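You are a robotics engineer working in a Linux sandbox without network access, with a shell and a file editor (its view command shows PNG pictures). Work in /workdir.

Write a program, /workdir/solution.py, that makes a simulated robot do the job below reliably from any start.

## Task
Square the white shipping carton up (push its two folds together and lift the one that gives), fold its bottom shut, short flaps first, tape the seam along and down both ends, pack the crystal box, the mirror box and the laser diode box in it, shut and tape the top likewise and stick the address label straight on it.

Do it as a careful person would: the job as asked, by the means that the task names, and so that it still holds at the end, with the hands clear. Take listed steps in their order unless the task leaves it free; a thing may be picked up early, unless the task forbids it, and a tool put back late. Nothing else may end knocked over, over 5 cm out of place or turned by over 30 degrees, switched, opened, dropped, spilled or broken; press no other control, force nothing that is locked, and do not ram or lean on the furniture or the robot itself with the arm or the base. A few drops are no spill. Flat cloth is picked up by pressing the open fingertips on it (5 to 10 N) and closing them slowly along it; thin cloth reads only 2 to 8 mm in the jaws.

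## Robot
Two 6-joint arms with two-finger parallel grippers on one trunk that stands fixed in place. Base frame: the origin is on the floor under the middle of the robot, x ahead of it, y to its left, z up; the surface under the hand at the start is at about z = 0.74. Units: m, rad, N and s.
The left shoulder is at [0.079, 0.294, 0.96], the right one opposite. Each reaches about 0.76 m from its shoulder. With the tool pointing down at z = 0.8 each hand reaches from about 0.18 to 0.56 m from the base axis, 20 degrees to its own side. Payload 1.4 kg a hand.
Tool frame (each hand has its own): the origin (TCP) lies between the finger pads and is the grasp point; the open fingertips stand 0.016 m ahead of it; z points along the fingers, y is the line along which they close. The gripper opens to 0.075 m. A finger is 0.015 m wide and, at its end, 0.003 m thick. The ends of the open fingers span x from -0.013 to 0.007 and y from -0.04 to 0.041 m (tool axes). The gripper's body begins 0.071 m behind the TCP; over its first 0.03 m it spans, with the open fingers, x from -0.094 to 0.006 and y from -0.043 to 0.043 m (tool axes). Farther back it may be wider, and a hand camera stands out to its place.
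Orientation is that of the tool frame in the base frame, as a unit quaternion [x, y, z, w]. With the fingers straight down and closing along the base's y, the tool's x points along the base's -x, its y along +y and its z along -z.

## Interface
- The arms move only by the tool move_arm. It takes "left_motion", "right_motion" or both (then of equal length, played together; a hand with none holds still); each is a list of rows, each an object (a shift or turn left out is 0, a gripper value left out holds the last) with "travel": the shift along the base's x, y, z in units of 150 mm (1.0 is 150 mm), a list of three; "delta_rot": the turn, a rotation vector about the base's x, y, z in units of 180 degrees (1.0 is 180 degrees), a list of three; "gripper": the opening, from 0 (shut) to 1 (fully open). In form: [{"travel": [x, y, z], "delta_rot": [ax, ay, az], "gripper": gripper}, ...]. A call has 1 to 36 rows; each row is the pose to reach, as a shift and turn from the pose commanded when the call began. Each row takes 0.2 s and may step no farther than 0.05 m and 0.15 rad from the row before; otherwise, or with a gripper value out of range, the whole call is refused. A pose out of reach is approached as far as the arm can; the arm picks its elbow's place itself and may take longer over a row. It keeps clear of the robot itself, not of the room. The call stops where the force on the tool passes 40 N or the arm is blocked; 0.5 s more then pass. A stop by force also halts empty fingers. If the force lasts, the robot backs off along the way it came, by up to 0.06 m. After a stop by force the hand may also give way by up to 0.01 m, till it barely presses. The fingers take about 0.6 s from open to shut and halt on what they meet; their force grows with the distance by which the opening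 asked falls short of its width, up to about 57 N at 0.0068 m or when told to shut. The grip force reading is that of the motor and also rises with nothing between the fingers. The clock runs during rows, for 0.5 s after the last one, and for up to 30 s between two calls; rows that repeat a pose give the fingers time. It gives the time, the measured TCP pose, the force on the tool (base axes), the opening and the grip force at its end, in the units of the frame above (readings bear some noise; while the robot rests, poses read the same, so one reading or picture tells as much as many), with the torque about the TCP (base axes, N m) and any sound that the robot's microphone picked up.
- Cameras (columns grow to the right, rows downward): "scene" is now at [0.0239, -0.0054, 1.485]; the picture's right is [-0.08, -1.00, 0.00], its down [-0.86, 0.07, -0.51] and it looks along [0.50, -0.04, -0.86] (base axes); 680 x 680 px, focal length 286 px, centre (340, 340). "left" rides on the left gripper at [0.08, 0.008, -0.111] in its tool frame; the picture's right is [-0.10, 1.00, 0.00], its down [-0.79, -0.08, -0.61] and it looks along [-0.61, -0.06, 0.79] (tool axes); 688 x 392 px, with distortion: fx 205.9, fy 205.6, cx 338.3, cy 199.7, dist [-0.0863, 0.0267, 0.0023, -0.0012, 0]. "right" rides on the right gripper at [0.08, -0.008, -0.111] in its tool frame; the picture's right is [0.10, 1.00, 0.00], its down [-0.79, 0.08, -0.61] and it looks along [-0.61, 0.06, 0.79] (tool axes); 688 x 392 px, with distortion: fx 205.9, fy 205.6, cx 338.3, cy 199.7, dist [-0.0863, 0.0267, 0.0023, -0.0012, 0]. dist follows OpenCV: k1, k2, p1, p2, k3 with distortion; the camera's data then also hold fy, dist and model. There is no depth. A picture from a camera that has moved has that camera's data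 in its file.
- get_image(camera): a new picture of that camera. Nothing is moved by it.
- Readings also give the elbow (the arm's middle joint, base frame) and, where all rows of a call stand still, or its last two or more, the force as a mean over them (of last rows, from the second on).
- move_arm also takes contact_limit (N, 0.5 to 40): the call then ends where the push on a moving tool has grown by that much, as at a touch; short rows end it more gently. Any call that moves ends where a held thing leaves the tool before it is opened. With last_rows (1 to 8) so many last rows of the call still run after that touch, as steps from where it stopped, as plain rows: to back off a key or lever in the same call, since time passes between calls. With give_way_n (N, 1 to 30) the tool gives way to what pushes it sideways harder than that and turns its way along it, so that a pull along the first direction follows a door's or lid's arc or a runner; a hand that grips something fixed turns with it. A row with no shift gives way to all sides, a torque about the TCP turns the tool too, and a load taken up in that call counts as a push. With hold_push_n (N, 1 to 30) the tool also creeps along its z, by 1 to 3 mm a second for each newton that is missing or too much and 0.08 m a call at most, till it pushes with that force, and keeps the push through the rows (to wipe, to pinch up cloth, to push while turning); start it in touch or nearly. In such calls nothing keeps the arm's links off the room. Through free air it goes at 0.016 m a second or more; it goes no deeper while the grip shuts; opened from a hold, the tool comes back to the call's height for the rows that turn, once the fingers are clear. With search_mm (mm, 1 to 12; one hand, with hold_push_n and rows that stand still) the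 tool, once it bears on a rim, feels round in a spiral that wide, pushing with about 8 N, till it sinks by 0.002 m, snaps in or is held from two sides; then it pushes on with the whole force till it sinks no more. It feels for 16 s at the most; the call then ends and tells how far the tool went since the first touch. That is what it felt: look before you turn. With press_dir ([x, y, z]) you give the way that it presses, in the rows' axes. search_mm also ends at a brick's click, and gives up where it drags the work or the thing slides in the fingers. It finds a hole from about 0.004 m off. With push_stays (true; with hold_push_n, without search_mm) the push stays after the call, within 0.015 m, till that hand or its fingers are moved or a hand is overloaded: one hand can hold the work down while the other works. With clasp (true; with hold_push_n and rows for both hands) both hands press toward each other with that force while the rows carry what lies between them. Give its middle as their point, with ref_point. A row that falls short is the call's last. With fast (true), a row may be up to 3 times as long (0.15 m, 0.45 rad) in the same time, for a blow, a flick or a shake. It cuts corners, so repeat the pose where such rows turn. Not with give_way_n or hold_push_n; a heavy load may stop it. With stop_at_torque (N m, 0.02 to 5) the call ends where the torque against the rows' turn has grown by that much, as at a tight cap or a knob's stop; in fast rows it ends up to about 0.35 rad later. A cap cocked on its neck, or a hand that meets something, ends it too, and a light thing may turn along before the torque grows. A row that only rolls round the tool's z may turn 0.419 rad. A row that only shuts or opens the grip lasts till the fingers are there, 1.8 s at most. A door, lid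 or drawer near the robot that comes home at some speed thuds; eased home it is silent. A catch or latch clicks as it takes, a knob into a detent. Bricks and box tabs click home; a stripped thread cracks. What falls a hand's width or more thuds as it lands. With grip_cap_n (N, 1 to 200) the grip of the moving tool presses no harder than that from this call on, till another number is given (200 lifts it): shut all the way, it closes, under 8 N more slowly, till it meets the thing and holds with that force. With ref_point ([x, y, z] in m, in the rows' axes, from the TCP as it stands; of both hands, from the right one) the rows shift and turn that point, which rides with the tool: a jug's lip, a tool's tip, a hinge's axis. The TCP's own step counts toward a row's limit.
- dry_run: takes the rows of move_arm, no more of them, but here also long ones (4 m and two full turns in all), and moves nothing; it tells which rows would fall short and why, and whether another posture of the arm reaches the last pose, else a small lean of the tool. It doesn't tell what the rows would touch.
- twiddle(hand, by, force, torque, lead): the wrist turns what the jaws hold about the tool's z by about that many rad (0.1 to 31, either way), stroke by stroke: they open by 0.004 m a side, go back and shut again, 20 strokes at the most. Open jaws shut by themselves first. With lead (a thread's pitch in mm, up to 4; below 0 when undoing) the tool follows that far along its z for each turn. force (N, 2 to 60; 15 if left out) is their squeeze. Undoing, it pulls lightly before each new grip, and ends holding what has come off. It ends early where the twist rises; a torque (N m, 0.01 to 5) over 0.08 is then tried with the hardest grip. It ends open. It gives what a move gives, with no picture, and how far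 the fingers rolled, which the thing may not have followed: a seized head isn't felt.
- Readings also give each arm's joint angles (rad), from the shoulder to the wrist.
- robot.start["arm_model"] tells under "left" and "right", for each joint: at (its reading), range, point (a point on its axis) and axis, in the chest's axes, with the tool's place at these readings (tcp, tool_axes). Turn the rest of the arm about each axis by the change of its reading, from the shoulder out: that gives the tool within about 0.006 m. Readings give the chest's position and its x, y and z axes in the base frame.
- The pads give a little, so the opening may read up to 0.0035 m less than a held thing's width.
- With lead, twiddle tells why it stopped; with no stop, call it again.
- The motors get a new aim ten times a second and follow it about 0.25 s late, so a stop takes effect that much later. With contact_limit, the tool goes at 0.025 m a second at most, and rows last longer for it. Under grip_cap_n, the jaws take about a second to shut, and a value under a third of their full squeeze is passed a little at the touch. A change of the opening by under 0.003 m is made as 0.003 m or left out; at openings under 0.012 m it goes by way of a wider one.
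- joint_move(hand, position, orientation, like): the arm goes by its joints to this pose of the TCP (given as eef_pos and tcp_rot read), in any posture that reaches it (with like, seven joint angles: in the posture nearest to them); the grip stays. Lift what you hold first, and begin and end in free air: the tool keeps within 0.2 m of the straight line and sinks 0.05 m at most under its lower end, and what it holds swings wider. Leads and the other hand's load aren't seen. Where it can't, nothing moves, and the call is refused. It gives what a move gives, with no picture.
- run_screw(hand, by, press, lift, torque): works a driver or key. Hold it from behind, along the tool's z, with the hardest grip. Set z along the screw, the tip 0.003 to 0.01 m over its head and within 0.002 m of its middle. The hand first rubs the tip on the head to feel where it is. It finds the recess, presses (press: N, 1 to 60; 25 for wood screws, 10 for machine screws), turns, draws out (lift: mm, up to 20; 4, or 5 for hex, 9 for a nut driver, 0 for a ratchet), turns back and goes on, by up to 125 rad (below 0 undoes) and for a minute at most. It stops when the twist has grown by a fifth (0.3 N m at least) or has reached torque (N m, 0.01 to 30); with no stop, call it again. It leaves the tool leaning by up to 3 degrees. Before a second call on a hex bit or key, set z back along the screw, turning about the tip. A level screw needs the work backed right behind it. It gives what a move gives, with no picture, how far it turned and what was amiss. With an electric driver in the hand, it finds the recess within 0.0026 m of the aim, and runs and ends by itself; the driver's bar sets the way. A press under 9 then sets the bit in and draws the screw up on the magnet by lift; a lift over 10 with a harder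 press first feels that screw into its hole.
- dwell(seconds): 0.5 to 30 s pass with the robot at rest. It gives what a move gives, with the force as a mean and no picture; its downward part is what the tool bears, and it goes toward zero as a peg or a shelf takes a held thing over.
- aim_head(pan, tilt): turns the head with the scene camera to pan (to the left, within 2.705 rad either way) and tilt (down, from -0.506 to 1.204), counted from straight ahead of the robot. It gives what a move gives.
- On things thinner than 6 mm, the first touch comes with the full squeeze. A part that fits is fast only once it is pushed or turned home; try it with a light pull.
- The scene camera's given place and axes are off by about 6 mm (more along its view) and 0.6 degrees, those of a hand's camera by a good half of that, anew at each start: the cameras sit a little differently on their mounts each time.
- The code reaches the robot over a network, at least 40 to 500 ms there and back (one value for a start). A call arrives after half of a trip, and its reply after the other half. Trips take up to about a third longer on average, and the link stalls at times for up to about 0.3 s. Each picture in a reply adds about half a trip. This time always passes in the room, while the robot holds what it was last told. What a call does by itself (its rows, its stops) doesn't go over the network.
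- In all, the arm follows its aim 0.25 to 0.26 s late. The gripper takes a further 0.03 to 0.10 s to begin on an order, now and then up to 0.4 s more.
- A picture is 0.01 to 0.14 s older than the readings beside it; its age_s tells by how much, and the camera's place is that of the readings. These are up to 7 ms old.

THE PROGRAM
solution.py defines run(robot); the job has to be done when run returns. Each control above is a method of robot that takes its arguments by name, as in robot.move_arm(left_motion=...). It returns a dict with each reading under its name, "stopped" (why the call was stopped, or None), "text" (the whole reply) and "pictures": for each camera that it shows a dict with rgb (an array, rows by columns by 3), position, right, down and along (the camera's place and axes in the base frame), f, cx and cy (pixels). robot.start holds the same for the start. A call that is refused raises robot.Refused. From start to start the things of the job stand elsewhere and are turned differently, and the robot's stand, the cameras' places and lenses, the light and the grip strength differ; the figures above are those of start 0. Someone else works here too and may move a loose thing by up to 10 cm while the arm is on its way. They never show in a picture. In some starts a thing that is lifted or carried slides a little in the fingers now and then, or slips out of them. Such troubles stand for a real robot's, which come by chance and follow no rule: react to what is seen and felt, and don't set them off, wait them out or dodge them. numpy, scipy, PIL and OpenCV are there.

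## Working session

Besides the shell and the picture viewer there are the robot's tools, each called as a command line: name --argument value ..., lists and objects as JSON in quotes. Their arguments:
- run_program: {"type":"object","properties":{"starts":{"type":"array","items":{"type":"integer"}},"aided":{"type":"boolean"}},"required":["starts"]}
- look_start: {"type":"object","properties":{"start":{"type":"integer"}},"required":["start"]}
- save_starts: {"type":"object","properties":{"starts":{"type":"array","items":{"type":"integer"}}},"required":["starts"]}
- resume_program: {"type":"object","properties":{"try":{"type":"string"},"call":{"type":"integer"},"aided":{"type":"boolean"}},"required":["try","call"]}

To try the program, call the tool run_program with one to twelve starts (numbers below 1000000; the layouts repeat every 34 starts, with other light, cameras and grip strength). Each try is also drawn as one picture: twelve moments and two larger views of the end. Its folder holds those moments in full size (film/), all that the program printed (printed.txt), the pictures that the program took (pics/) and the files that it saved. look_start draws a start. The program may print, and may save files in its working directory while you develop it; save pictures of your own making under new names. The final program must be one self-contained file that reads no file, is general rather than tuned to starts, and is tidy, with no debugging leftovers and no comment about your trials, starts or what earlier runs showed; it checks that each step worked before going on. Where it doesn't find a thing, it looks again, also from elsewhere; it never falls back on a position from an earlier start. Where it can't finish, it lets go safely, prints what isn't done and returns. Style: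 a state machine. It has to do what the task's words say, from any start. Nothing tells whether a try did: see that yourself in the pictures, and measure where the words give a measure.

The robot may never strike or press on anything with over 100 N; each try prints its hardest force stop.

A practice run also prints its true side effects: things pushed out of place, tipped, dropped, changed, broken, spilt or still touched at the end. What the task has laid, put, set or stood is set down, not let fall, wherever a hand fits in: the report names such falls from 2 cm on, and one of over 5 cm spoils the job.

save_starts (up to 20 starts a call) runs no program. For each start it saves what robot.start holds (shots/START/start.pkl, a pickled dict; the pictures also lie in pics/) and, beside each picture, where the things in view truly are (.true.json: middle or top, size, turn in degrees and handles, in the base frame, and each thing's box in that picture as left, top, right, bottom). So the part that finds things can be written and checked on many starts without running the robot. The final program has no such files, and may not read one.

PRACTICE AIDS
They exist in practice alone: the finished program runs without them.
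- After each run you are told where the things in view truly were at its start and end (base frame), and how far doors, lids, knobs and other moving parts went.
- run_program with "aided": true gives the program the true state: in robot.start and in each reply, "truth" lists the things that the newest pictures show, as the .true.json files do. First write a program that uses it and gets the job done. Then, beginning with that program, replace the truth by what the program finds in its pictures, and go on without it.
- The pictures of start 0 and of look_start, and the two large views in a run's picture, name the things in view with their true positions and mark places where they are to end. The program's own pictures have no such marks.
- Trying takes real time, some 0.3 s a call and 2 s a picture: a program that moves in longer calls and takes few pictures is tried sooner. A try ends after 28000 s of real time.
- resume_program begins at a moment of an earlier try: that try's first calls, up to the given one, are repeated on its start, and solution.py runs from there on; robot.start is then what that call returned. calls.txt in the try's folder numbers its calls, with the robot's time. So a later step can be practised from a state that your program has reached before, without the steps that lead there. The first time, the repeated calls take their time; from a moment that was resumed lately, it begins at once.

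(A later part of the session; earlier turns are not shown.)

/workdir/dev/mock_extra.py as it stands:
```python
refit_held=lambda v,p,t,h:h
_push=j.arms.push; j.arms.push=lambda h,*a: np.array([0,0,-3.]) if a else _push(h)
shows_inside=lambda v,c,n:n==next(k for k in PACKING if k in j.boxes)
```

```bash
cd /workdir; cat src/62_setup.py
```

```text
def clasp(middle, hand, off=0., force=0.):
    """The open fingertips on an end wall of the standing carton."""
    way = at(middle(0, SIDE[hand] * (LONG + off)), middle.R @ rot(Y, -12) @ ori(-90 * SIDE[hand], 47), .05, [-.01, 0, .016])
    return pushing(hand, way, -SIDE[hand] * force * middle.R[:, 1])


def rolled_clasp(middle, hand, roll, off, force):
    """The pads' ends on an end wall, steep enough to grip, as the carton is rolled about its middle."""
    R, s, (slant, spin, corner) = middle.R @ rot(Y, roll), SIDE[hand], {'left': (50, 0, -.008), 'right': (67, 180, .007)}[hand]
    way = at(middle.p + R @ [-.04, s * (LONG + off), .004], R @ rot(Y, -slant) @ ori(-90 * s, 72, spin), .05, [corner, 0, .016])
    return pushing(hand, way, -s * force * R[:, 1])


def stands_at(carton, stand, within):
    return carton.off(stand) < within and abs(carton.yaw - stand.yaw) < within * 300


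def in_carton(carton, x, y, z, pitch, slant):
    """The left fingertips in the open carton, with the hand lengthwise in it."""
    return at(carton(x, y, z), carton.R @ rot(Y, -slant) @ ori(-90, pitch))


class Job(Handling):
    """The states of the job. Each looks, acts, checks its work and names the state that comes next."""

    def __init__(self, robot):
        super().__init__(robot)
        self.spot = Frame(.41, -.105, 0)
        self.carton = self.gun = self.gun_home = self.held = self.label = None
        self.boxes, self.end, self.strips, self.opening = {}, 'bottom', 0, 90.

    # ------------------------------------------------------------ getting ready

    def survey(self):
        self.robot.aim_head(pan=-.2, tilt=1.1)
        self.home()
        self.eyes.true_scene()
        flat = self.search('flat carton', find_flat, 'right')
        self.gun = self.gun_home = self.search('tape gun', find_gun, 'right')
        self.label = self.search('address label', find_label, 'left')
        self.boxes = {name: self.find_box(name) for name in BOXES}
        things = [(FLAT[0], flat), (GUN[1], self.gun), (FEEDER[0], self.label)]
        things += [(box_parts(name)[0], box) for name, box in self.boxes.items()]
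        for hand in HANDS:
            self.eyes.true_hand(hand, LOOKOUTS[hand], [Part(f(part.corners), part.inside, part.outside) for part, f in things])
            self.home(hand)
        if self.search('flat carton', find_flat, 'right').off(flat) > .004:
            raise Failed('the carton was moved while the hands were trued on it')
        return self.make_room

    def find_box(self, name):
        return self.search(name, lambda view: find_box(view, name, self.gun), 'left')

    def take_box(self, name, pitch, along=0., solids=()):
        """Grips a box across its width, that far behind its middle, with the left hand tipped along it by about pitch."""
        length, width, height = BOXES[name][1]
        box = self.boxes[name] = self.find_box(name)
        ways = [(box.R @ rot(Z, angle), *lean) for lean in sorted(np.ndindex(5, 5), key=lambda k: np.hypot(k[0] - 2, 1.5 * (k[1] - 2)))
                for angle in range(0, 360, 90 if length == width else 180)]
        grasps = [at(box(0, 0, height - BOX_DEPTH) - along * R[:, 0], R @ rot(X, 9 * (side - 2)) @ ori(0, pitch + 9 * (ahead - 2)))
                  for R, side, ahead in ways]
        solids = [*solids, (self.label, FEEDER_SHAPE)] + [(f, box_parts(n)[0].corners) for n, f in self.boxes.items() if n != name]
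        grasp = self.choose('left', [[g, raised(g, .06)] for g in grasps], solids)[0]
        return self.take('left', name, box_parts(name), box, grasp, width, BOX_SQUEEZE)

    def make_room(self):
        """Sets aside, one by one, the boxes that stand where the carton will be worked on."""
        name = next((n for n, box in self.boxes.items() if self.spot.local(box.p)[1] < .22), None)
        if name is None:
            return self.turn_gun
        free = free_table(self.eyes.look(), [self.boxes[name](box_parts(name)[0].corners)])
        places = self.spot(np.array([[x, y, 0] for x in np.arange(-.21, .12, .01) for y in np.arange(.245, .48, .01)]))
        reach = np.linalg.norm((places - shoulder('left'))[:, :2], axis=1)
        score = np.minimum(free(places), .075) - .05 * abs(reach - .33) - np.maximum(abs(reach - .33) - .1, 0)
        place, width = places[score.argmax()], BOXES[name][1][1]
        if free(place)[0] < .04:
            raise Failed(f'there is no free place for the {name}')
        box, grasp = self.take_box(name, 8)
        target = Frame(*place[:2], box.yaw + heading(place - shoulder('left')) - heading(grasp[1][:, 1]) + 90)
        down, lift = moved(grasp, box, target), .055 if clearance(
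            [(box.p + t * (place - box.p) + .07 * Z, grasp[1]) for t in np.linspace(0, 1, 6)], [(self.label, FEEDER_SHAPE)]) > .03 else .095
        self.arms.move(.025, left=[raised(grasp, lift)])
        self.arms.move(.025, by_joints=True, left=[raised(down, lift)])
        self.arms.move(.012, hold=1, left=[raised(down, -.002)])
        self.let_go('left', width)
        self.home('left')
        self.boxes[name] = self.find_box(name)
        return self.make_room

    def take_gun(self, backward):
        """Grips the gun's handle with the hand camera toward its tail, or toward its head for taping."""
        gun = self.gun = self.search('tape gun', find_gun, 'right')
        grasps = [(gun(HANDLE_GRASP), ori(gun.yaw + 180 * backward, pitch)) for pitch in ((0,) if backward else (15, 8, 0, 24))]
        grasp = self.arms.easiest('right', [[g, raised(g, .08)] for g in grasps])[0]
        self.gun, grasp = self.take('right', 'tape gun', GUN, gun, grasp, HANDLE_WIDTH, 200)
        R = grasp[1].T @ self.gun.R
        self.held = -R @ HANDLE_GRASP, R
        return grasp

    def lay_gun(self, grasp, target):
        """Carries the gun, just gripped where it lay, to a place on the table."""
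        arms, down = self.arms, moved(grasp, self.gun, target)
        arms.move(.015, right=[self.bearing_gun(raised(grasp, .045))])
        arms.move(.02, .09, by_joints=True, right=[self.bearing_gun(raised(down, .045))])
        self.check_hold('right', 'tape gun', HANDLE_WIDTH)
        arms.move(.008, hold=1, right=[down])
        self.let_go('right', HANDLE_WIDTH)
        self.home('right')
        self.gun = self.search('tape gun', find_gun, 'right')

    def turn_gun(self):
        """Lays the gun clear of the carton, turned so that the hand can take it the way it is held for taping."""
        free = free_table(self.eyes.look(), [self.gun(GUN_SHAPE), self.search('flat carton', find_flat, 'right')(FLAT[0].corners)])
        places = [Frame(*self.spot(x, y)[:2], self.spot.yaw + angle) for angle in (-110, -120, -100, -130)
                  for y in (-.36, -.35, -.37, -.34, -.33, -.32) for x in (-.01, .01, -.03, .03, .05, -.05)]
        target = max(places, key=lambda f: min(free(f(.13, .029))[0] / .065, free(f.p)[0] / .03, 1.))
        self.lay_gun(self.take_gun(False), target)
        if self.gun.off(target) > .04 or abs(wrap(self.gun.yaw - target.yaw)) > 15:
            raise Failed('the tape gun does not lie where it was put')
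        return self.slide_flat

    def slide_flat(self):
        """Slides the flat carton under two fingertips to the spot, square to it."""
        arms, flat = self.arms, self.search('flat carton', find_flat, 'right')
        target = Frame(*self.spot(.005, .022 - FLAT_SHIFT)[:2], self.spot.yaw)
        angle = wrap(target.yaw - flat.yaw)
        if flat.off(target) < .018 and abs(angle) < 6:
            return self.square_up
        angle = 0 if abs(angle) > 35 and flat.off(target) > .04 else np.clip(angle, -55, 55)
        paths, across = {}, rot(Z, self.spot.yaw + 22 - angle / 2) @ Y
        across *= min(.15, (FLAT_HALF / (abs(across @ flat.R)[:2] + 1e-6)).min() - .025)
        for hand, s in SIDE.items():
            tips = [flat.p + t * (target.p - flat.p) + rot(Z, t * angle) @ across * s + (.009 - .003 * s) * Z for t in np.linspace(0, 1, 6)]
            paths[hand] = arms.easiest(hand, [[raised(at(tips[0], R), .08, 0.)] + [at(tip, R) for tip in tips]
                                              for R in (ori(-35 * s, pitch) for pitch in (10, 17, 25, 35, 45))])
        arms.move(by_joints=True, **{h: path[:1] for h, path in paths.items()})
        arms.move(.025, **{h: [raised(path[1], .015)] for h, path in paths.items()})
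        arms.move(.008, **{h: [pushing(h, path[1], -4 * Z)] for h, path in paths.items()})
        arms.track(9., 2, .01, **{h: [(p + arms.pose(h)[0] - path[1][0], R) for p, R, _ in path[1:]] for h, path in paths.items()})
        arms.shift(.02, left=[.02 * Z, .08 * Z], right=[.02 * Z, .08 * Z])
        self.home()
        return self.slide_flat

    # ------------------------------------------------------------ setting the carton up

    def find_tube(self):
        return self.search('opened carton', lambda view: find_tube(view, self.spot, self.end == 'top'), 'right')

    def find_carton(self, flaps):
        """The standing carton's frame at the height of its upper hinges."""
        loose = flaps == 'up' and self.end == 'bottom'
        self.carton, self.opening = self.search('carton', lambda view: find_carton(view, self.carton, RIM[self.end], flaps, loose), 'right')
        return self.carton.raised(RIM[self.end])

    def stand(self, stage):
        return Frame(*self.spot(*STANDS[stage])[:2], self.spot.yaw)

    def carton_at(self, stage, flaps, within=.02):
        """Finds the standing carton, and slides it between both hands to its stand if it is not there."""
        arms, stand = self.arms, self.stand(stage)
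        for _ in range(3):
            rim = self.find_carton(flaps)
            if stands_at(rim, stand, within):
                return rim
            start, end = rim.raised(-.022), stand.raised(RIM[self.end] - .022)
            arms.move(by_joints=True, **{h: [clasp(start.raised(.04), h, .045)] for h in HANDS})
            arms.move(.015, **{h: [clasp(start, h, .006)] for h in HANDS})
            arms.move(.007, .04, hold=2, **{h: [clasp(f, h, force=5.) for f in (start, end)] for h in HANDS})
            arms.move(.015, **{h: [clasp(end, h, .008), clasp(end.raised(.04), h, .045)] for h in HANDS})
            self.home()
            self.carton = stand
        raise Failed('the carton does not come to its stand')

    def square_up(self):
        """Pushes the folds together and lifts the right one, which gives; then swings one finger over the tube's top."""
        arms = self.arms
        flat = self.search('flat carton', find_flat, 'right')
        tube = Frame(*flat(0, FLAT_SHIFT)[:2], flat.yaw)

        def stop(y, z):
            return at(tube(-.005, LONG + y, z), tube.R @ rot(X, -40) @ ori(), 0.)

        def lift(opening, inward, above, x=-.035, tilt=0, swing=-90):
            R = tube.R @ rot(Z, swing) @ rot(X, tilt) @ ori(0, np.interp(opening, (20, 60), (12, 0)))
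            return at(on_fold(tube, opening, x, inward, above), R, OPEN, [.007, -OPEN / 2, .016])

        arms.move(by_joints=True, left=[stop(.025, .1)], right=[lift(0, -.02, .12)])
        arms.move(.018, hold=1, left=[stop(.022, -.004)], right=[lift(0, -.018, -.003)])
        arms.move(.005, left=[stop(-.005, -.004)], right=[lift(0, .015, -.003)])
        for force, opening in ((6, 12), (17.5, 12), (7, 18)):
            arms.move(.01, hold=1, left=[pushing('left', stop(0, -.004), -force * tube.R[:, 1])],
                      right=[pushing('right', lift(opening, 0, -.003), force * tube.R[:, 1])])
        arms.move(.008, left=[stop(-.005, -.004)], right=[lift(35, .018, -.009)])
        if (arms.goal['right'][0] - arms.pose('right')[0]) @ tube.R[:, 1] > .03:
            arms.move(.01, left=[stop(0, 0), stop(.03, .02)], right=[lift(0, .01, 0), lift(0, -.02, 0)])
            raise Failed('the fold did not give')
        arms.move(.01, left=[stop(-.003, -.003)], right=[lift(a, .015, -.002 - a * .0002) for a in (50, 70, 85)])
        arms.move(.015, .1, right=[lift(85, .015, -.016, -.015, 27)] + [lift(87, .015, -.016, -.015, 27, a) for a in (-60, -30, 0)])
        self.press_top(tube, 88, .07)
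        arms.shift(.02, left=[[0, .03, .02], [0, .12, .14]])
        self.overfold(tube, .07)
        return self.check_square

    def press_top(self, tube, opening, inward):
        self.arms.move(.005, hold=1, right=[pushing('right', on_top(tube, opening, inward), tube.R @ [0, 2, -8], LEFT_TIP)])

    def overfold(self, tube, inward):
        """Drags the tube's top past square, since it springs back."""
        arms = self.arms
        arms.move(.008, hold=5, right=[pushing('right', on_top(tube, a, inward), tube.R @ [0, 3, -8], LEFT_TIP) for a in (100, 110, 120, 130, 136)])
        arms.rest(8)
        arms.move(.01, right=[raised(on_top(tube, a, inward), z) for a, z in ((130, .004), (120, .008), (110, .012), (102, .03))])
        arms.shift(right=[tube.R @ [-.03, -.1, .04]])
        self.home()

    def check_square(self):
        if is_flat(self.eyes.look(), self.spot):
            return self.slide_flat
        tube, opening = self.find_tube()
        if opening > 88:
            return self.stand_up
        self.arms.move(by_joints=True, right=[raised(on_top(tube, opening, .05), .06, OPEN)])
        self.arms.move(.015, right=[raised(on_top(tube, opening, .05), .005)])
        self.press_top(tube, opening, .05)
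        self.overfold(tube, .05)
        return self.check_square

    def stand_up(self):
        """Pinches the upper long flap on the near side and draws the lying carton up onto its far end."""
        arms, (tube, opening) = self.arms, self.find_tube()
        rim, place = RIM[self.end], self.stand('bottom' if self.end == 'bottom' else 'packing')
        hinge, pivot = tube(-WALL, -.15 * cos(opening), 2 * WIDE - .002), Frame(*tube(tube.local(place.p) * X)[:2], tube.yaw)
        lifts = [(pivot, -.06, max(.055, .2 - rim), 40), (pivot, -.02, .115, 15), (pivot, .045, .088, 14), (place, .066, .06, 12), (place, .066, .12, 22)]

        def path(lean):
            hold = lambda yaw, pitch: ori(yaw, pitch, -90) @ rot(Y, lean)
            return [(hinge + tube.R @ shift, hold(tube.yaw, 60), .06) for shift in ([-.11, -.06, .11], [-.105, 0, .03], [-.06, 0, .005], [-.045, 0, .026])] + [
                (frame(x, 0, rim + z), hold(frame.yaw, pitch)) for frame, x, z, pitch in lifts]

        ways = arms.easiest('right', [path(lean) for lean in (-20, -30, -10)])
        arms.move(by_joints=True, right=ways[:1])
        arms.move(.02, right=ways[1:3])
        arms.move(.008, hold=3, squeeze=200, right=[(*ways[3][:2], 0.)])
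        arms.move(.015, .06, right=ways[4:6])
        arms.move(.01, .06, right=ways[6:7])
        arms.move(.006, .06, right=ways[7:8])
        arms.fingers('right', .04)
        arms.move(.02, right=ways[8:])
        self.home('right')
        self.carton = place
        return self.check_standing

    def check_standing(self):
        view = self.eyes.look()
        if self.end == 'bottom' and is_flat(view, self.spot):
            return self.slide_flat
        if find_tube(view, self.spot, self.end == 'top'):
            return self.check_square if self.end == 'bottom' else self.stand_up
        return self.fold_short_flaps if self.end == 'bottom' else self.pack

    def true_up(self):
        """Pinches both long flaps and draws the loose carton square, and onto its stand."""
        arms, rim, opening = self.arms, self.find_carton('up'), self.opening
        stand = self.stand('bottom').raised(RIM['bottom'])

        def pinches(frame, angle, *steps):
            return {h: [(frame(-s * WIDE * sin(angle) - .011, s * (WIDE * cos(angle) + .03), z), frame.R @ ori(0, pitch, 90 * s) @ rot(Y, -25), grip)
                        for z, pitch, grip in steps] for h, s in SIDE.items()}

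        arms.move(by_joints=True, **pinches(rim, opening, (.12, 18, .04)))
        arms.move(.015, **pinches(rim, opening, (.06, 11, .04)))
        arms.move(hold=3, squeeze=20, **pinches(rim, opening, (.06, 11, 0.)))
        arms.move(.005, .04, hold=2, **pinches(stand, 90 + 2 * np.sign(90 - opening), (.06, 11, 0.)))
        arms.move(hold=3, squeeze=200, **pinches(stand, 90, (.06, 11, .04)))
        arms.move(.02, **pinches(stand, 90, (.12, 18, .04)))
        self.home()
        self.carton = self.stand('bottom')
        return self.fold_short_flaps

    def bend(self, **paths):
        self.arms.move(.008, hold=2, **paths)
        if self.arms.miss(*paths) > .03:
            raise Failed('a flap does not go down')

    def fold_short_flaps(self):
        """Bends each short flap past level, since it springs back, while the other hand props the carton."""
        arms, rim = self.arms, self.find_carton('up') if self.end == 'bottom' else self.carton_at('top', 'up')
        if abs(self.opening - 90) > 3.5 or not stands_at(rim, self.stand(self.end), .025):
            return self.true_up
        strokes = ((6, 1.8), (14, 3.8), (28, 4.4), (45, 4.4), (62, 4.4), (80, 4.4), (97, 4.4))
        for hand, other in OTHER.items():
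            arms.move(by_joints=True, **{hand: [poke(rim, hand, 0, .05)], other: [prop(rim, other, .05)]})
            arms.move(.015, **{hand: [poke(rim, hand, 0, .004)], other: [prop(rim, other, .002)]})
            for angle, force in strokes:
                arms.move(.006, .06, hold=2 * (angle == 97), **{hand: [poke(rim, hand, angle, 0, force)],
                                             other: [prop(rim, other, 0, force * max(cos(angle + 6), 0))]})
            if arms.miss(hand) > .015 or arms.push(hand, TIP)[2] > -1.8:
                raise Failed('a short flap does not go down')
            arms.move(.015, **{hand: [raised(poke(rim, hand, 85), .01), raised(poke(rim, hand, 55), .045), poke(rim, hand, 20, .06)],
                               other: [prop(rim, other, .002), prop(rim, other, .01), prop(rim, other, .05)]})
        self.home()
        return self.fold_long_flaps

    def fold_long_flaps(self):
        """The right hand holds the short flaps down while the far long one is bent in, and that one while the near one is."""
        arms, rim = self.arms, self.find_carton('long ones up')

        def keel(y, z):
            return at(rim(-.03, y, z), rim.R @ ori(96, 47, 180), 0., [-.0535, 0, -.0275])

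        def pinch(side, angle, grip=0., y=.088, off=0.):
            return over(rim, 'left', on_flap(side * X, angle, .056, off) + y * Y, 65 if side > 0 else 86, grip, side * angle)

        def take(side):
            arms.move(left=[pinch(side, 0, .05, .15)])
            arms.track(left=[pinch(side, 0, .05, .12), pinch(side, 0, .05)], again=1)
            arms.fingers('left', 0., 20)
            arms.track(left=[pinch(side, a) for a in (12, 24, 36, 48)])

        def tip(hand, angle, off=0.):
            return on_long_flap(rim, hand, angle, .035 * SIDE[hand], off)

        via = [(rim(-.02, -.14, .12), rim.R @ ori(70, 40), 0.), (rim(-.03, -.09, .125), rim.R @ ori(80, 47, 90))]
        arms.move(by_joints=True, left=[over(rim, 'left', (0, .11, .09), 35)], right=via[:1])
        arms.move(right=[via[1], keel(-.05, .1)])
        arms.track(left=[over(rim, 'left', (0, .07, z), 35) for z in (.04, .01, -.01)],
                   right=[keel(-.03, z) for z in (.08, .06, .04, .02)])
        arms.track(right=[keel(-.02, .005), keel(0, .003), keel(0, -.003)])
        arms.move(left=[over(rim, 'left', (0, .1, .05), 35), over(rim, 'left', (0, .15, .06), 50)])
        take(1)
        arms.move(.008, left=[pushing('left', pinch(1, 54), -2.5 * Z)])
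        arms.shift(.02, right=[rim.R @ [-.005, -.025, .045], rim.R @ [.005, -.06, .105]])
        arms.move(right=via[::-1] + [tip('right', 55, .04)])
        self.bend(left=[pushing('left', pinch(1, a), -3 * Z) for a in (66, 76)])
        arms.move(.01, right=[tip('right', 76, .008), pushing('right', tip('right', 76), -4.5 * Z)])
        arms.move(hold=3, left=[pinch(1, 74, .028, off=.007)])
        arms.move(.012, left=[pinch(1, 74, .028, .14, .008)])
        self.bend(right=[pushing('right', tip('right', a), -force * Z) for a, force in ((84, 6), (90, 9))])
        arms.move(left=[pinch(1, 35, .05, .16)])
        take(-1)
        arms.track(left=[pinch(-1, a) for a in (60, 72, 72, 56, 40)])
        arms.fingers('left', .04)
        arms.move(.015, left=[pinch(-1, 38, .04, .14)])
        arms.move(left=[over(rim, 'left', (-.05, .14, .08), 55), tip('left', 30, .015)])
        self.bend(left=[pushing('left', tip('left', a), rim.R @ flap_force(-X, a) * min(a / 40 - .8, 1)) for a in (45, 60, 75, 93)])
        arms.move(.02, **{h: [tip(h, 72), tip(h, 42, .015), over(rim, h, (-.02 * s, .13 * s, .085), 45, lean=15)] for h, s in SIDE.items()})
        self.home()
        return self.tape
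```

```bash
cd /workdir; cat src/64_tape.py; cat dev/harness.py dev/mock.py
```

```text
    # ------------------------------------------------------------ taping

    def hold_down(self, rim, z=.004, grip=.04, lean=0., force=(0, 0, -9)):
        """The left fingertips on both sides of the seam."""
        return pushing('left', over(rim, 'left', (0, HOLD_Y, z), 48, grip, lean), rim.R @ force)

    def brace(self, rim, off=0., force=(0, 0, 0)):
        """The left hand astride the carton's left edge: one fingertip on the top, the other behind the end wall."""
        middle = np.array([0, LONG - .03 * cos(36) + off, .004 - .03 * sin(36) + off])
        return pushing('left', at(rim(middle), rim.R @ ori(-90, 36, -90), .06, [-.003, 0, .016]), rim.R @ force)

    def take_brace(self, rim):
        self.arms.move(by_joints=True, left=[self.brace(rim, .045)])
        self.arms.move(.012, left=[self.brace(rim, .005), self.brace(rim, 0, (0, -1, -8))])

    def shut_flaps(self, rim):
        """Presses both long flaps down; then the left hand spreads its fingers over the seam and holds them alone."""
        arms = self.arms

        def tip(hand, angle, off=0.):
            return on_long_flap(rim, hand, angle, HOLD_Y - .065 * (hand == 'right'), off)

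        arms.move(by_joints=True, **{h: [raised(tip(h, 25, .015), .04, 0.)] for h in HANDS})
        arms.move(.02, **{h: [tip(h, 25, .015)] for h in HANDS})
        self.bend(**{h: [pushing(h, tip(h, a), rim.R @ flap_force(-s * X, a) * share)
                         for a, share in ((35, .2), (50, .5), (65, .8), (80, 1), (90, 1.4))] for h, s in SIDE.items()})
        arms.move(.01, hold=2, left=[self.hold_down(rim, .007, lean=10, force=(0, 0, -6)), self.hold_down(rim)])
        arms.shift(.02, right=[rim.R @ [0, -.01, .03], rim.R @ [0, -.14, .08]])
        self.home('right')

    def roller(self, rim, point, lean, force=(0, 0, 0)):
        """The waypoint that has the gun's roller at a point of the carton, its handle leaning back along the seam."""
        p, R = self.held
        R_tool = rim.R @ rot(X, lean) @ np.column_stack([-Z, -Y, -X]) @ R.T
        way = at(rim(point), R_tool, None, p + R @ ROLLER)
        return pushing('right', self.bearing_gun(way), rim.R @ force, p + R @ ROLLER)

    def bearing_gun(self, way):
        return pushing('right', way, GUN_WEIGHT * Z, self.held[0] + self.held[1] @ GUN_MIDDLE)

    def sight_gun(self):
        self.held = refit_held([self.eyes.look(), self.eyes.look('right')], GUN, self.arms.pose('right'), self.held)
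        log('    held', self.held and (np.round(self.held[0] * 1e3), np.round(np.degrees(rotvec(self.held[1] @ np.diag([1, -1, -1]))), 1)))
        if self.held is None:
            raise Failed('the tape gun is not in the hand')

    def roll(self, rim, inward, points, lean):
        """Feels for a face with the roller, presses it on, and rolls it through the points, steering out what it misses them by.

        Gives the waypoint at which the roller is off the face again.
        """
        arms, shift, depth = self.arms, np.zeros(3), -.012
        steps = [(points[0], force) for force in (0, 0, 1.5, 2, 3.5, ROLLING_FORCE)] + [(point, ROLLING_FORCE) for point in points[1:]]
        for point, force in steps:
            point = np.array(point) + depth * inward
            against = {'left': [self.brace(rim, 0, (0, -1 - force, -8))]} if inward[1] else {}
            arms.move(.008, .05, right=[self.roller(rim, point + shift, lean, force * inward)], **against)
            miss = rim.local(arms.point('right', self.held[0] + self.held[1] @ ROLLER)) - point
            if force:
                depth += miss @ inward
                miss -= miss @ inward * inward
            shift = np.clip(shift - (.6 if force else 1) * miss, -.03, .03)
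            log('    roll', np.round(point * 1e3), force, np.round(miss * 1e3), np.round(depth * 1e3), np.round(shift * 1e3), arms.heard)
            if np.linalg.norm(miss) > .035 or depth > .03:
                raise Failed('the roller has left its track')
        return self.roller(rim, point + shift - .02 * inward, lean)

    def tape(self):
        """Lays a strip from past the seam's middle to its right end and down that wall, and draws it off."""
        arms, rim = self.arms, self.find_carton('shut' if self.strips else 'loose')
        if self.strips:
            self.take_brace(rim)
        else:
            self.shut_flaps(rim)
        place = self.take_gun(True)
        via = [self.bearing_gun(way) for way in (raised(place, .03), raised(place, .15), (self.spot(.05, -.345, .29), ori(self.spot.yaw + 40, 40)))]
        rim = self.find_carton('shut')
        arms.move(.015, right=via[:1])
        self.way_back['right'] = via[::-1] + [place]
        arms.move(.03, .11, hold=1, right=via[1:] + [self.roller(rim, (0, -.16, .05), 18), self.roller(rim, (0, -.04, .05), 10)])
        self.sight_gun()
        wall, top = -LONG - ROLLER_RADIUS, .004 + ROLLER_RADIUS
        off = self.roll(rim, -Z, [(0, y, top) for y in (.016, 0, -.017, -.034, -.051, -.068, -.085, -.099)], 8)
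        if not self.strips:
            arms.shift(.02, left=[.02 * Z, rim.R @ [0, .04, .06]])
            self.take_brace(rim)
        arms.move(.012, .05, right=[off, self.roller(rim, (0, wall - .012, top + .01), 14), self.roller(rim, (0, wall - .014, -.01), 18)])
        self.sight_gun()
        off = self.roll(rim, Y, [(0, wall, z) for z in (-.012, -.026, -.04, -.054, -.062)], 18)
        arms.move(.012, .05, right=[off], left=[self.brace(rim, 0, (0, 0, -10))])
        arms.move(.02, .08, right=[self.roller(rim, (0, -.2, .04), 18)])
        self.put_back('right')
        arms.move(.02, left=[self.brace(rim, .005), self.brace(rim, .045)])
        self.home()
        return self.check_tape

    def check_tape(self):
        """Looks for the strip on the seam's right half and on the end wall below it."""
        rim = self.find_carton('loose')
        seam = self.eyes.look().share('tape', rim(spread(.008, (-.1, -.005), .004)))
        self.arms.move(by_joints=True, hold=1, right=[(rim(-.01, -.2, .03), rim.R @ ori(75, 30), OPEN)])
        wall = self.eyes.look('right').share('tape', rim(spread(.008, (-LONG, -LONG), (-.035, -.008))))
        self.home('right')
        log('    taped', seam, wall)
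        if min(seam, wall) < .75:
            return self.tape
        self.strips += 1
        return self.turn_carton if self.strips == 1 else self.tip_over if self.end == 'bottom' else self.return_gun

    def turn_carton(self):
        """Turns the carton end for end, in two strokes, with a hand at each of two opposite corners."""
        arms, rim = self.arms, self.find_carton('shut')
        done = rim.yaw - self.spot.yaw
        if done > 172:
            self.carton = Frame(*rim.p[:2], rim.yaw - 180)
            return self.tape
        outward, end = (X, 110) if done < 70 else (-Y, 180)
        stages = [Frame(*(rim.p + t * (self.stand(self.end).p - rim.p))[:2], rim.yaw + t * (end - done), rim.p[2]) for t in np.linspace(0, 1, 12)]
        arms.move(by_joints=True, **{h: [raised(peg(rim, h, s * outward, .016), .08, 0.)] for h, s in SIDE.items()})
        arms.move(.02, **{h: [peg(rim, h, s * outward, .016)] for h, s in SIDE.items()})
        arms.move(.012, .08, hold=1, **{h: [peg(stage, h, s * outward, -.002) for stage in stages] for h, s in SIDE.items()})
        arms.move(.015, **{h: [peg(stages[-1], h, s * outward, .014), raised(peg(stages[-1], h, s * outward, .014), .08)] for h, s in SIDE.items()})
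        self.home()
        self.carton = Frame(*stages[-1].pose)
        return self.turn_carton

    def tip_over(self):
        """Lifts the carton between both hands and lays it on its far wall, with the open end toward the robot."""
        arms, start = self.arms, self.carton_at('bottom', 'shut', .025)
        end = Frame(*self.spot(.005, STANDS['packing'][1] - .005)[:2], self.spot.yaw)

        def carried(*steps):
            return {h: [rolled_clasp(Frame(*(start.pose + roll / 90 * (end.pose - start.pose)), TABLE + height), h, roll, off, force)
                        for roll, height, off, force in steps] for h in HANDS}

        arms.move(by_joints=True, **carried((20, .19, .03, 0)))
        arms.move(.015, **carried((0, .126, .018, 0), (0, .126, .005, 0)))
        arms.move(.006, hold=1, **carried((0, .126, 0, 7)))
        arms.move(.012, .06, **carried((0, .138, 0, 7), (15, .154, 0, 7), (30, .16, 0, 7), (45, .156, 0, 7), (60, .143, 0, 7)))
        if arms.miss(*HANDS) > .018:
            raise Failed('the carton has slipped from between the hands')
        arms.move(.012, .06, **carried((75, .12, 0, 7), (90, .088, 0, 7)))
        arms.move(.005, hold=1, **carried((90, .077, 0, 7)))
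        arms.move(.012, **carried((90, .079, .01, 0), (80, .11, .025, 0), (55, .2, .035, 0)))
        self.home()
        return self.check_tipped

    def check_tipped(self):
        if find_tube(self.eyes.look(), self.spot, True) is None:
            return self.tip_over
        self.end, self.strips = 'top', 0
        return self.stand_up

    # ------------------------------------------------------------ packing

    def pack(self):
        """Sets the next box down on the carton's floor."""
        name = next(n for n in PACKING if n in self.boxes)
        arms, (along, halfway, (x, y, pitch, slant)), (_, width, height) = self.arms, PACKING[name], BOXES[name][1]
        self.carton_at('packing', 'up', .012)
        _, grasp = self.take_box(name, pitch, along, [(self.carton, standing_parts(RIM['top'], 'up')[0].corners)])
        arms.move(.025, left=[raised(grasp, .06)])
        self.find_carton('up')
        over_it, way_in = in_carton(self.carton, 0, .02, .25, 27, 15), in_carton(self.carton, *halfway[:2], .1, *halfway[2:])
        down = in_carton(self.carton, x, y, FLOOR + height - BOX_DEPTH + width / 2 * sin(slant), pitch, slant)
        beside = in_carton(self.carton, -.04, .22, .245, 27, 15)
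        self.way_back['left'].insert(0, beside)
        arms.move(.03, by_joints=True, left=[beside, over_it])
        self.check_hold('left', name, width)
        self.way_back['left'][:0] = [way_in, over_it]
        arms.move(.012, .06, left=[way_in])
        arms.track(3., 0, .008, .05, left=[way_in, raised(down, .04), raised(down, .012)])
        arms.move(.005, hold=1, left=[pushing('left', down, -1.5 * Z)])
        if arms.pose('left')[0][2] - down[0][2] > .045:
            raise Failed(f'the {name} does not go down into the carton')
        self.way_back['left'], arms.carrying = None, False
        arms.move(.005, hold=3, squeeze=200, left=[(down[0] + (arms.pose('left')[0] - down[0]) * Z, down[1], width + .01)])
        arms.move(.012, .06, left=[raised(down, .045), way_in, over_it])
        return self.check_packing

    def check_packing(self):
        """Looks into the carton; the boxes that don't show there are still to be packed."""
        if self.arms.point('left', TIP)[1] > self.carton.p[1] + LONG:
            self.find_carton('up')
        self.arms.move(.03, by_joints=True, hold=1, left=[in_carton(self.carton, -.01, .06, .245, 30, 15), in_carton(self.carton, -.01, -.03, .225, 36, 15)])
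        views = [self.eyes.look('left')]
        self.arms.move(.03, by_joints=True, left=[in_carton(self.carton, -.04, .2, .24, 27, 15)])
        self.home('left')
        views.append(self.eyes.look())
        self.boxes = {name: box for name, box in self.boxes.items() if not any(shows_inside(v, self.carton, name) for v in views)}
        return self.pack if self.boxes else self.fold_short_flaps

    # ------------------------------------------------------------ finishing

    def return_gun(self):
        self.gun = self.search('tape gun', find_gun, 'right')
        if self.gun.off(self.gun_home) < .02 and abs(wrap(self.gun.yaw - self.gun_home.yaw)) < 7:
            return self.stick_label
        self.lay_gun(self.take_gun(False), self.gun_home)
        return self.return_gun

    def take_label(self):
        """Pinches the label's free end and draws it off the feeder."""
        arms, label = self.arms, self.search('address label', find_label, 'left')
        stations = ((-.1, .09), (-.084, .012), (-.05, .003), (-.07, .015), (-.1, .033), (-.1, .15))
        path = arms.easiest('left', [[(label(x, 0, LABEL_HEIGHT + z), ori(label.yaw, pitch, -90)) for x, z in stations] for pitch in (68, 60, 52)])
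        arms.move(by_joints=True, left=[(*path[0], .04)])
        arms.move(.02, left=path[1:2])
        arms.track(4., 1, .01, left=path[1:3])
        arms.fingers('left', 0., 20)
        arms.move(.008, left=path[3:5])
        arms.move(.025, left=path[5:])
        if self.eyes.look('left').share('white', label(spread((-.015, .045), .028, LABEL_HEIGHT))) > .5:
            raise Failed('the label is still on the feeder')

    def stick_label(self):
        """Lays the label's hanging end on the top; the right hand holds it there while the left lets go, and strokes it down."""
        arms = self.arms
        self.find_carton('shut')
        self.take_label()
        place = self.label_place(self.find_carton('shut'))

        def holding(y, z, grip=None):
            return at(place(0, y, z), place.R @ ori(-90, 62, -90), grip)

        def stroking(y, z, grip=None, force=0.):
            return pushing('right', over(place, 'right', (0, y, z), 45, grip), -force * Z)

        arms.move(.025, .09, by_joints=True, left=[holding(.012, .11)], right=[stroking(-.13, .06, .04)])
        arms.move(.008, hold=1, left=[holding(y, z) for y, z in ((.012, .06), (.02, .045), (.026, .03), (.03, .015))])
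        arms.move(.02, right=[stroking(-.045, .03)])
        arms.move(.008, hold=1, right=[stroking(-.045, .004), stroking(-.04, 0, force=7)])
        arms.move(.005, hold=2, squeeze=200, left=[holding(.03, .017, .014)])
        arms.move(.006, left=[holding(.065, .02), holding(.09, .04)])
        self.home('left')
        arms.move(.012, right=[stroking(-.04, .02)])
        for grip in (.016, .052):
            arms.move(.02, right=[stroking(.05, .03, grip)])
            arms.move(.008, right=[stroking(.05, .003), stroking(.05, 0, force=7), stroking(-.06, 0, force=7), stroking(-.06, .02)])
        arms.move(right=[stroking(-.13, .07)])
        self.home('right')
        return self.check_label

    @staticmethod
    def label_place(rim):
        return Frame(*rim(LABEL_SHIFT, 0)[:2], rim.yaw, rim.p[2] + .004)

    def check_label(self):
        """The label shows where it covers the tape, and its edge there tells whether it is straight."""
        place, view = self.label_place(self.find_carton('shut')), self.eyes.look()
        if view.share('tape', place(spread((-.028, -.012), .035, 0))) > .4:
            return self.stick_label
        edge = [Part(block(*LABEL_HALF[::-1], (0,)), 'white', 'tape')]
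        askew = fit([(view, edge, lambda v: Frame(*v, place.p[2]))], place.pose, [.015, .015, 8])[0][2] - place.yaw
        log('    askew', askew)
        if abs(askew) > 7:
            print(f'Not done: the label is askew by {abs(askew):.0f} degrees.')
        return None


# ======== development harness (not in the final program)
import pickle as _pk, base64 as _b64, traceback as _tb, sys as _sys
_LOG = open('log.txt', 'w'); _MEM = []; _T = {}; _J = [None]; _N = [0]
def log(*a): print(*a, file=_LOG, flush=True)
def _trs():
    T = {k.replace('white shipping ', ''): v for k, v in _T.items()}; o = ''
    if 'carton' in T: t = T['carton']; o += f"C{t['centre']} y{t['yaw']:.0f} t{t['tilt']}"
    A = {k.split()[1][:2] + k.split()[2][0]: t['now'] for k, t in T.items() if 'now' in t}
    if 'carton right wall' in T and 'carton' in T and abs(T['carton right wall']['centre'][2] - t['centre'][2]) > .001: o += f" rz{T['carton right wall']['centre'][2]}"
    if 'baw' in A: o += f" w{180 - A['baw']:.0f}"
    if 'address label' in T and 'label' in _who(): t = T['address label']; return f"L{t['centre']} y{t['yaw']} t{t.get('tilt')} " + o[:22]
    for k in sorted(A, key=lambda k: k[::-1]):
        if k[2] != 'w' and abs(A[k]) > 2.5 and not (_J[0].end == 'top' and k[2] == 'b' and abs(A[k] - 90) < 2): o += f' {k}={A[k]:.0f}'
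    return o
def _trc():
    t = _T.get('white shipping carton')
    if not t: return ''
    c = np.array(t['centre']); yaw = t['yaw'] + 90
    if t['tilt'] > 45: c = c + rot(Z, yaw) @ [.0765, 0, 0]
    return f"T({c[0]:.3f},{c[1]:.3f},{yaw:.1f})"
def _ff(f): return 'None' if f is None else f'({f.p[0]:.3f},{f.p[1]:.3f},{f.yaw:.1f})'
class _Rob:
    def __init__(s, r): s.r = r; s.start = r.start; s.Refused = r.Refused; s.t = r.start['time_s']
    def __getattr__(s, k):
        f = getattr(s.r, k)
        def g(**kw):
            o = f(**kw); _N[0] += 1; s.t = o.get('time_s', s.t)
            if o.get('truth'): _T.update({t['name']: t for t in o['truth']})
            if k == 'get_image' and KEEP: _PICS.append(dict(t=s.t, cam=kw['camera'], pic=o['pictures'][kw['camera']], truth=dict(_T), who=_who(), read={k: v for k, v in _J[0].arms.last.items() if k.startswith(('left_', 'right_'))}))
            return o
        return g
_PICS = []
def _who():
    f = _sys._getframe(2); L = []
    while f:
        if isinstance(f.f_locals.get('self'), Handling) and f.f_code.co_name not in ('run', 'w'): L.append(f'{f.f_code.co_name}:{f.f_lineno}')
        f = f.f_back
    return '<'.join(L[:2])
_mv = Arms.move
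def _move(s, *a, **k):
    try: _mv(s, *a, **k)
    finally:
        o = f'  {_N[0]} [{s.robot.t:.0f}] {_who()}'
        for h in HANDS:
            if h in k:
                p, R = s.pose(h); g = s.goal[h]
                o += f" {h[0]} e{np.round((p - g[0]) * 1e3).astype(int).tolist()} a{np.degrees(np.linalg.norm(rotvec(R @ g[1].T))):.0f} F{np.round(s.push(h)).astype(int).tolist()} g{s.gap(h) * 1e3:.0f} m{np.degrees(s.margin(h, [g])):.0f}"
        if s.carrying:
            for n, t in _T.items():
                for h in HANDS:
                    if _J[0].way_back[h] and ('gun' in n) == (h == 'right') and 'carton' not in n and 'label' not in n:
                        p, R = s.pose(h); c = R.T @ (np.array(t['centre']) - p)
                        if np.linalg.norm(c) < (.15 if h == 'right' else .04): o += f" H{np.round(c * 1e3).astype(int).tolist()} gf{s.last[h + '_grip_force']:.0f}"
        log(o.replace(', ', ','), s.heard, s.last['stopped'] or '', '|', _trs())
Arms.move = _move
def _spy(name):
    f = globals()[name]
    def w(*a, **k):
        o = f(*a, **k); log('  ?', name, *[x for x in a if isinstance(x, (str, int, float))], _ff(o) if o is None or isinstance(o, Frame) else (_ff(o[0]), np.round(o[1], 1).tolist()), _trc()); return o
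    globals()[name] = w
for _n in [n for n in list(globals()) if n.startswith('find_') or n == 'refine']: _spy(_n)
def _wrap_state(name):
    f = getattr(Job, name)
    def w(self):
        _MEM.append(dict(call=_N[0], state=name, job={k: (('F', *v.pose) if isinstance(v, Frame) else {n: ('F', *b.pose) for n, b in v.items()} if k == 'boxes' else v) for k, v in vars(self).items() if k not in ('robot', 'arms', 'eyes', 'survey')},
                         arms={k: v for k, v in vars(self.arms).items() if k not in ('robot', 'last')}, eyes={k: v for k, v in vars(self.eyes).items() if k not in ('robot', 'arms')}))
        _MEM[-1] = _pk.loads(_pk.dumps(_MEM[-1])); _pk.dump(_MEM, open('memo.pkl', 'wb'))
        log(f'== {name} {self.end} call {_N[0]} t {self.robot.t:.0f} |', _trs())
        if STOP and name == STOP[0] and self.end == STOP[1] and self.strips >= STOP[2] and len(_MEM) > 1: return None
        try: return f(self)
        except Exception as e: log('!!', name, repr(e)); raise
    w.__name__ = name; setattr(Job, name, w)
for _n in STATES: _wrap_state(_n)
def run(robot):
    j = _J[0] = Job(_Rob(robot))
    if RESUME:
        m = _pk.loads(_b64.b64decode(RESUME)); _N[0] = m['call']; un = lambda v: Frame(*v[1:]) if isinstance(v, tuple) and isinstance(v[0], str) else {n: un(b) for n, b in v.items()} if isinstance(v, dict) else v
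        vars(j).update({k: un(v) for k, v in m['job'].items()}); vars(j.arms).update(m['arms']); vars(j.eyes).update(m['eyes']); j.survey = getattr(j, m['state'])
    try: j.run()
    except Exception: log(_tb.format_exc()); print(_tb.format_exc()[-600:])
    log('END', _trs(), {h: np.round(np.r_[np.degrees(e[:6]), e[6:] * 1e3], 1).tolist() for h, e in j.arms.error.items()})
    if KEEP: _pk.dump(_PICS, open('pics.pkl', 'wb'))
"""kinematic check of states: mock.py state[,state..] [end] [dx dy dyaw]"""
import glob,sys
exec(''.join(open(f).read() for f in sorted(glob.glob('/workdir/src/[0-9]*.py'))))
def hand_points(g):
    P=[]
    for z in np.linspace(.016,-.071,9):
        t=np.interp(-z,[-.016,.02,.055,.071],[.003,.0095,.027,.027]); f=np.interp(-z,[-.016,.02,.071],[-.01,-.042,-.094])
        P+=[[x,s*(g/2+y),z] for x in np.linspace(f,.006,5) for s in (1,-1) for y in (0,t)]
    P+=[[x,y,z] for x in np.linspace(-.094,.006,6) for y in np.linspace(-.043,.043,5) for z in (-.071,-.1)]
    P+=[[-.044+.043*cos(a),.043*sin(a),z] for a in range(0,360,30) for z in np.arange(-.2,-.1,.02)]
    P+=[[x,y,z] for x in np.linspace(0,.095,6) for y in (-.02,.02) for z in (-.1,-.13)]
    return np.array(P)
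def arm_points(h,p,R,g):
    q=joints(h,p,R); A=turn(q[0]*Z); fore=q[1]+q[2]-ELBOW_SET; el=shoulder(h)+A@[.02+UPPER_ARM*np.sin(q[1]),0,UPPER_ARM*np.cos(q[1])]; w=el+A@[FOREARM*np.sin(fore),0,FOREARM*np.cos(fore)]; c=p-R@WRIST_TO_TCP
    B=[a+t*(b-a)+.035*d for a,b in ((el,w),(w,c)) for t in np.linspace(0,1,6) for d in np.r_[np.eye(3),-np.eye(3)]]
    if h=='right' and g==0 and HELD[0]: B=np.r_[B,p+(j.held[0]+GP@j.held[1].T)@R.T]
    return np.r_[p+hand_points(g)@R.T,B]
HELD=[0]; GP=np.r_[disc(.13,.029,.0525,(.005,.053)),disc(.2345,-.0325,.0125,(.005,.053)),block((-.058,.07),.011,(.013,.041))]
log=lambda *a:None
_tg,_lg=Job.take_gun,Job.let_go
def tg(s,*a): HELD[0]=0; o=_tg(s,*a); HELD[0]=1; return o
def lg(s,*a): HELD[0]=0; _lg(s,*a)
Job.take_gun,Job.let_go=tg,lg
def dist(P,f,c):
    L=f.local(P); d=np.maximum(c.min(0)-L,L-c.max(0)); return np.where(d.max(1)>0,np.linalg.norm(np.maximum(d,0),axis=1),d.max(1))
class Rob:
    Refused=KeyError
    def __init__(s):
        s.P={h:HOME[h] for h in HANDS}; s.g={h:OPEN for h in HANDS}; s.start=s.read(); s.rows=[]
    def read(s):
        o={'stopped':None,'heard':'rip snap'}
        for h in HANDS: o.update({h+'_eef_pos':s.P[h][0],h+'_tcp_rot':Rotation.from_matrix(s.P[h][1]).as_quat(),h+'_finger_gap':s.g[h]})
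        return o
    def dwell(s,**k): return s.read()
    def move_arm(s,**k):
        P0=dict(s.P)
        for i in range(max(len(k.get(h+'_motion',[])) for h in HANDS)):
            for h in HANDS:
                if h+'_motion' in k:
                    r=k[h+'_motion'][i]; s.P[h]=(P0[h][0]+.15*np.array(r['travel']),turn(np.pi*np.array(r['delta_rot']))@P0[h][1]); s.g[h]=r.get('gripper',s.g[h]/OPEN)*OPEN
            s.rows.append((dict(s.P),dict(s.g)))
        return s.read()
A=sys.argv; R_=Rob(); j=Job(R_); j.end=A[2] if len(A)>2 else 'bottom'; d=[float(v) for v in A[3:6]] or [0,0,0]
here=Frame(j.spot.p[0]+d[0],j.spot.p[1]+d[1],d[2]); j.carton=here; j.label=Frame(.45,.225,1); j.gun=j.gun_home=Frame(.4,-.46,-110)
j.boxes={n:Frame(.3+.1*i,.3,0) for i,n in enumerate(BOXES)}
import os
if os.environ.get('SET'): exec(os.environ['SET'])
if not os.environ.get('LEAD'): sag_=sag; pushing=lambda h,w,*a:w
SOL={}; OUT=[]; JN={}
def tube(): SOL['c']=(here,lying_parts(j.end=='top')[0].corners); return here,88.
def carton(flaps,**k):
    here=j.carton; SOL['c']=(here,block(WIDE,LONG,(0,RIM[j.end]+{'up':FLAP,'long ones up':FLAP,'loose':.05,'shut':.004}[flaps]))); return here.raised(RIM[j.end])
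j.holds=lambda h:j.way_back[h] is not None; j.arms.miss=lambda *a:0; j.find_tube=tube; j.find_carton=carton; j.check_hold=lambda *a:None
j.search=lambda what,*a:{'flat carton':Frame(*here(0,-FLAT_SHIFT)[:2],here.yaw),'tape gun':j.gun,'address label':j.label}.get(what) or j.boxes[what]
j.eyes.look=lambda *a:None; refine=lambda v,p,f,*a:f
for f in glob.glob('/workdir/dev/mock_extra.py'): exec(open(f).read())
_mv=Arms.move
def mv(s,*a,**k):
    R_.rows=[]; _mv(s,*a,**k); f=sys._getframe(1)
    while not isinstance(f.f_locals.get('self'),Handling): f=f.f_back
    w=f'{f.f_code.co_name}:{f.f_lineno}'; o={}
    for h in HANDS:
        if h in k:
            pts=[arm_points(h,*P[h],g[h]) for P,g in R_.rows]; m=[s.margin(h,[P[h]]) for P,g in R_.rows[::2]]+[s.margin(h,[s.goal[h]])]
            c=[dist(x,*SOL['c']).min() for x in pts] if SOL else [1]
            Q=np.array([s.angles(h,*P[h]) for P,g in R_.rows]+[s.angles(h,*s.goal[h])]); D=np.r_[(Q-LIMITS[:,0]).min(0),(LIMITS[:,1]-Q).min(0)]; JN[w,h]=min(JN.get((w,h),(9,'')),(D.min(),['sw','li','el','pi','ya','ro'][D.argmin()%6]+'-+'[D.argmin()//6]))
            o[h]=[np.degrees(min(m)),1e3*min(c),1e3*c[-1],1e3*min(x[:,2].min() for x in pts)-740,1e3*min(dist(x,j.label,FEEDER_SHAPE).min() for x in pts)]
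    P,g=R_.rows[-1]; a,b=(arm_points(h,*P[h],g[h])[::2] for h in HANDS); hh=np.linalg.norm(a[:,None]-b,axis=2).min()*1e3
    if OUT and OUT[-1][0]==w:
        for h in o: OUT[-1][1][h]=np.minimum(OUT[-1][1].get(h,o[h]),o[h])
        OUT[-1][2]=min(hh,OUT[-1][2])
    else: OUT.append([w,o,hh])
Arms.move=mv
for st in A[1].split(','): getattr(j,st)()
print('margin, carton(min,end), table, feeder')
import os
for w,o,hh in OUT:
  if os.environ.get('ALL') or hh<40 or any(v[0]<12 or min(v[3:])<15 for v in o.values()): print(w,*[h[0]+str([int(min(x,99)) for x in v]).replace(' ','')+(JN[w,h][1] if v[0]<12 else '') for h,v in o.items()],f'hh{hh:.0f}' if hh<40 else '')
```

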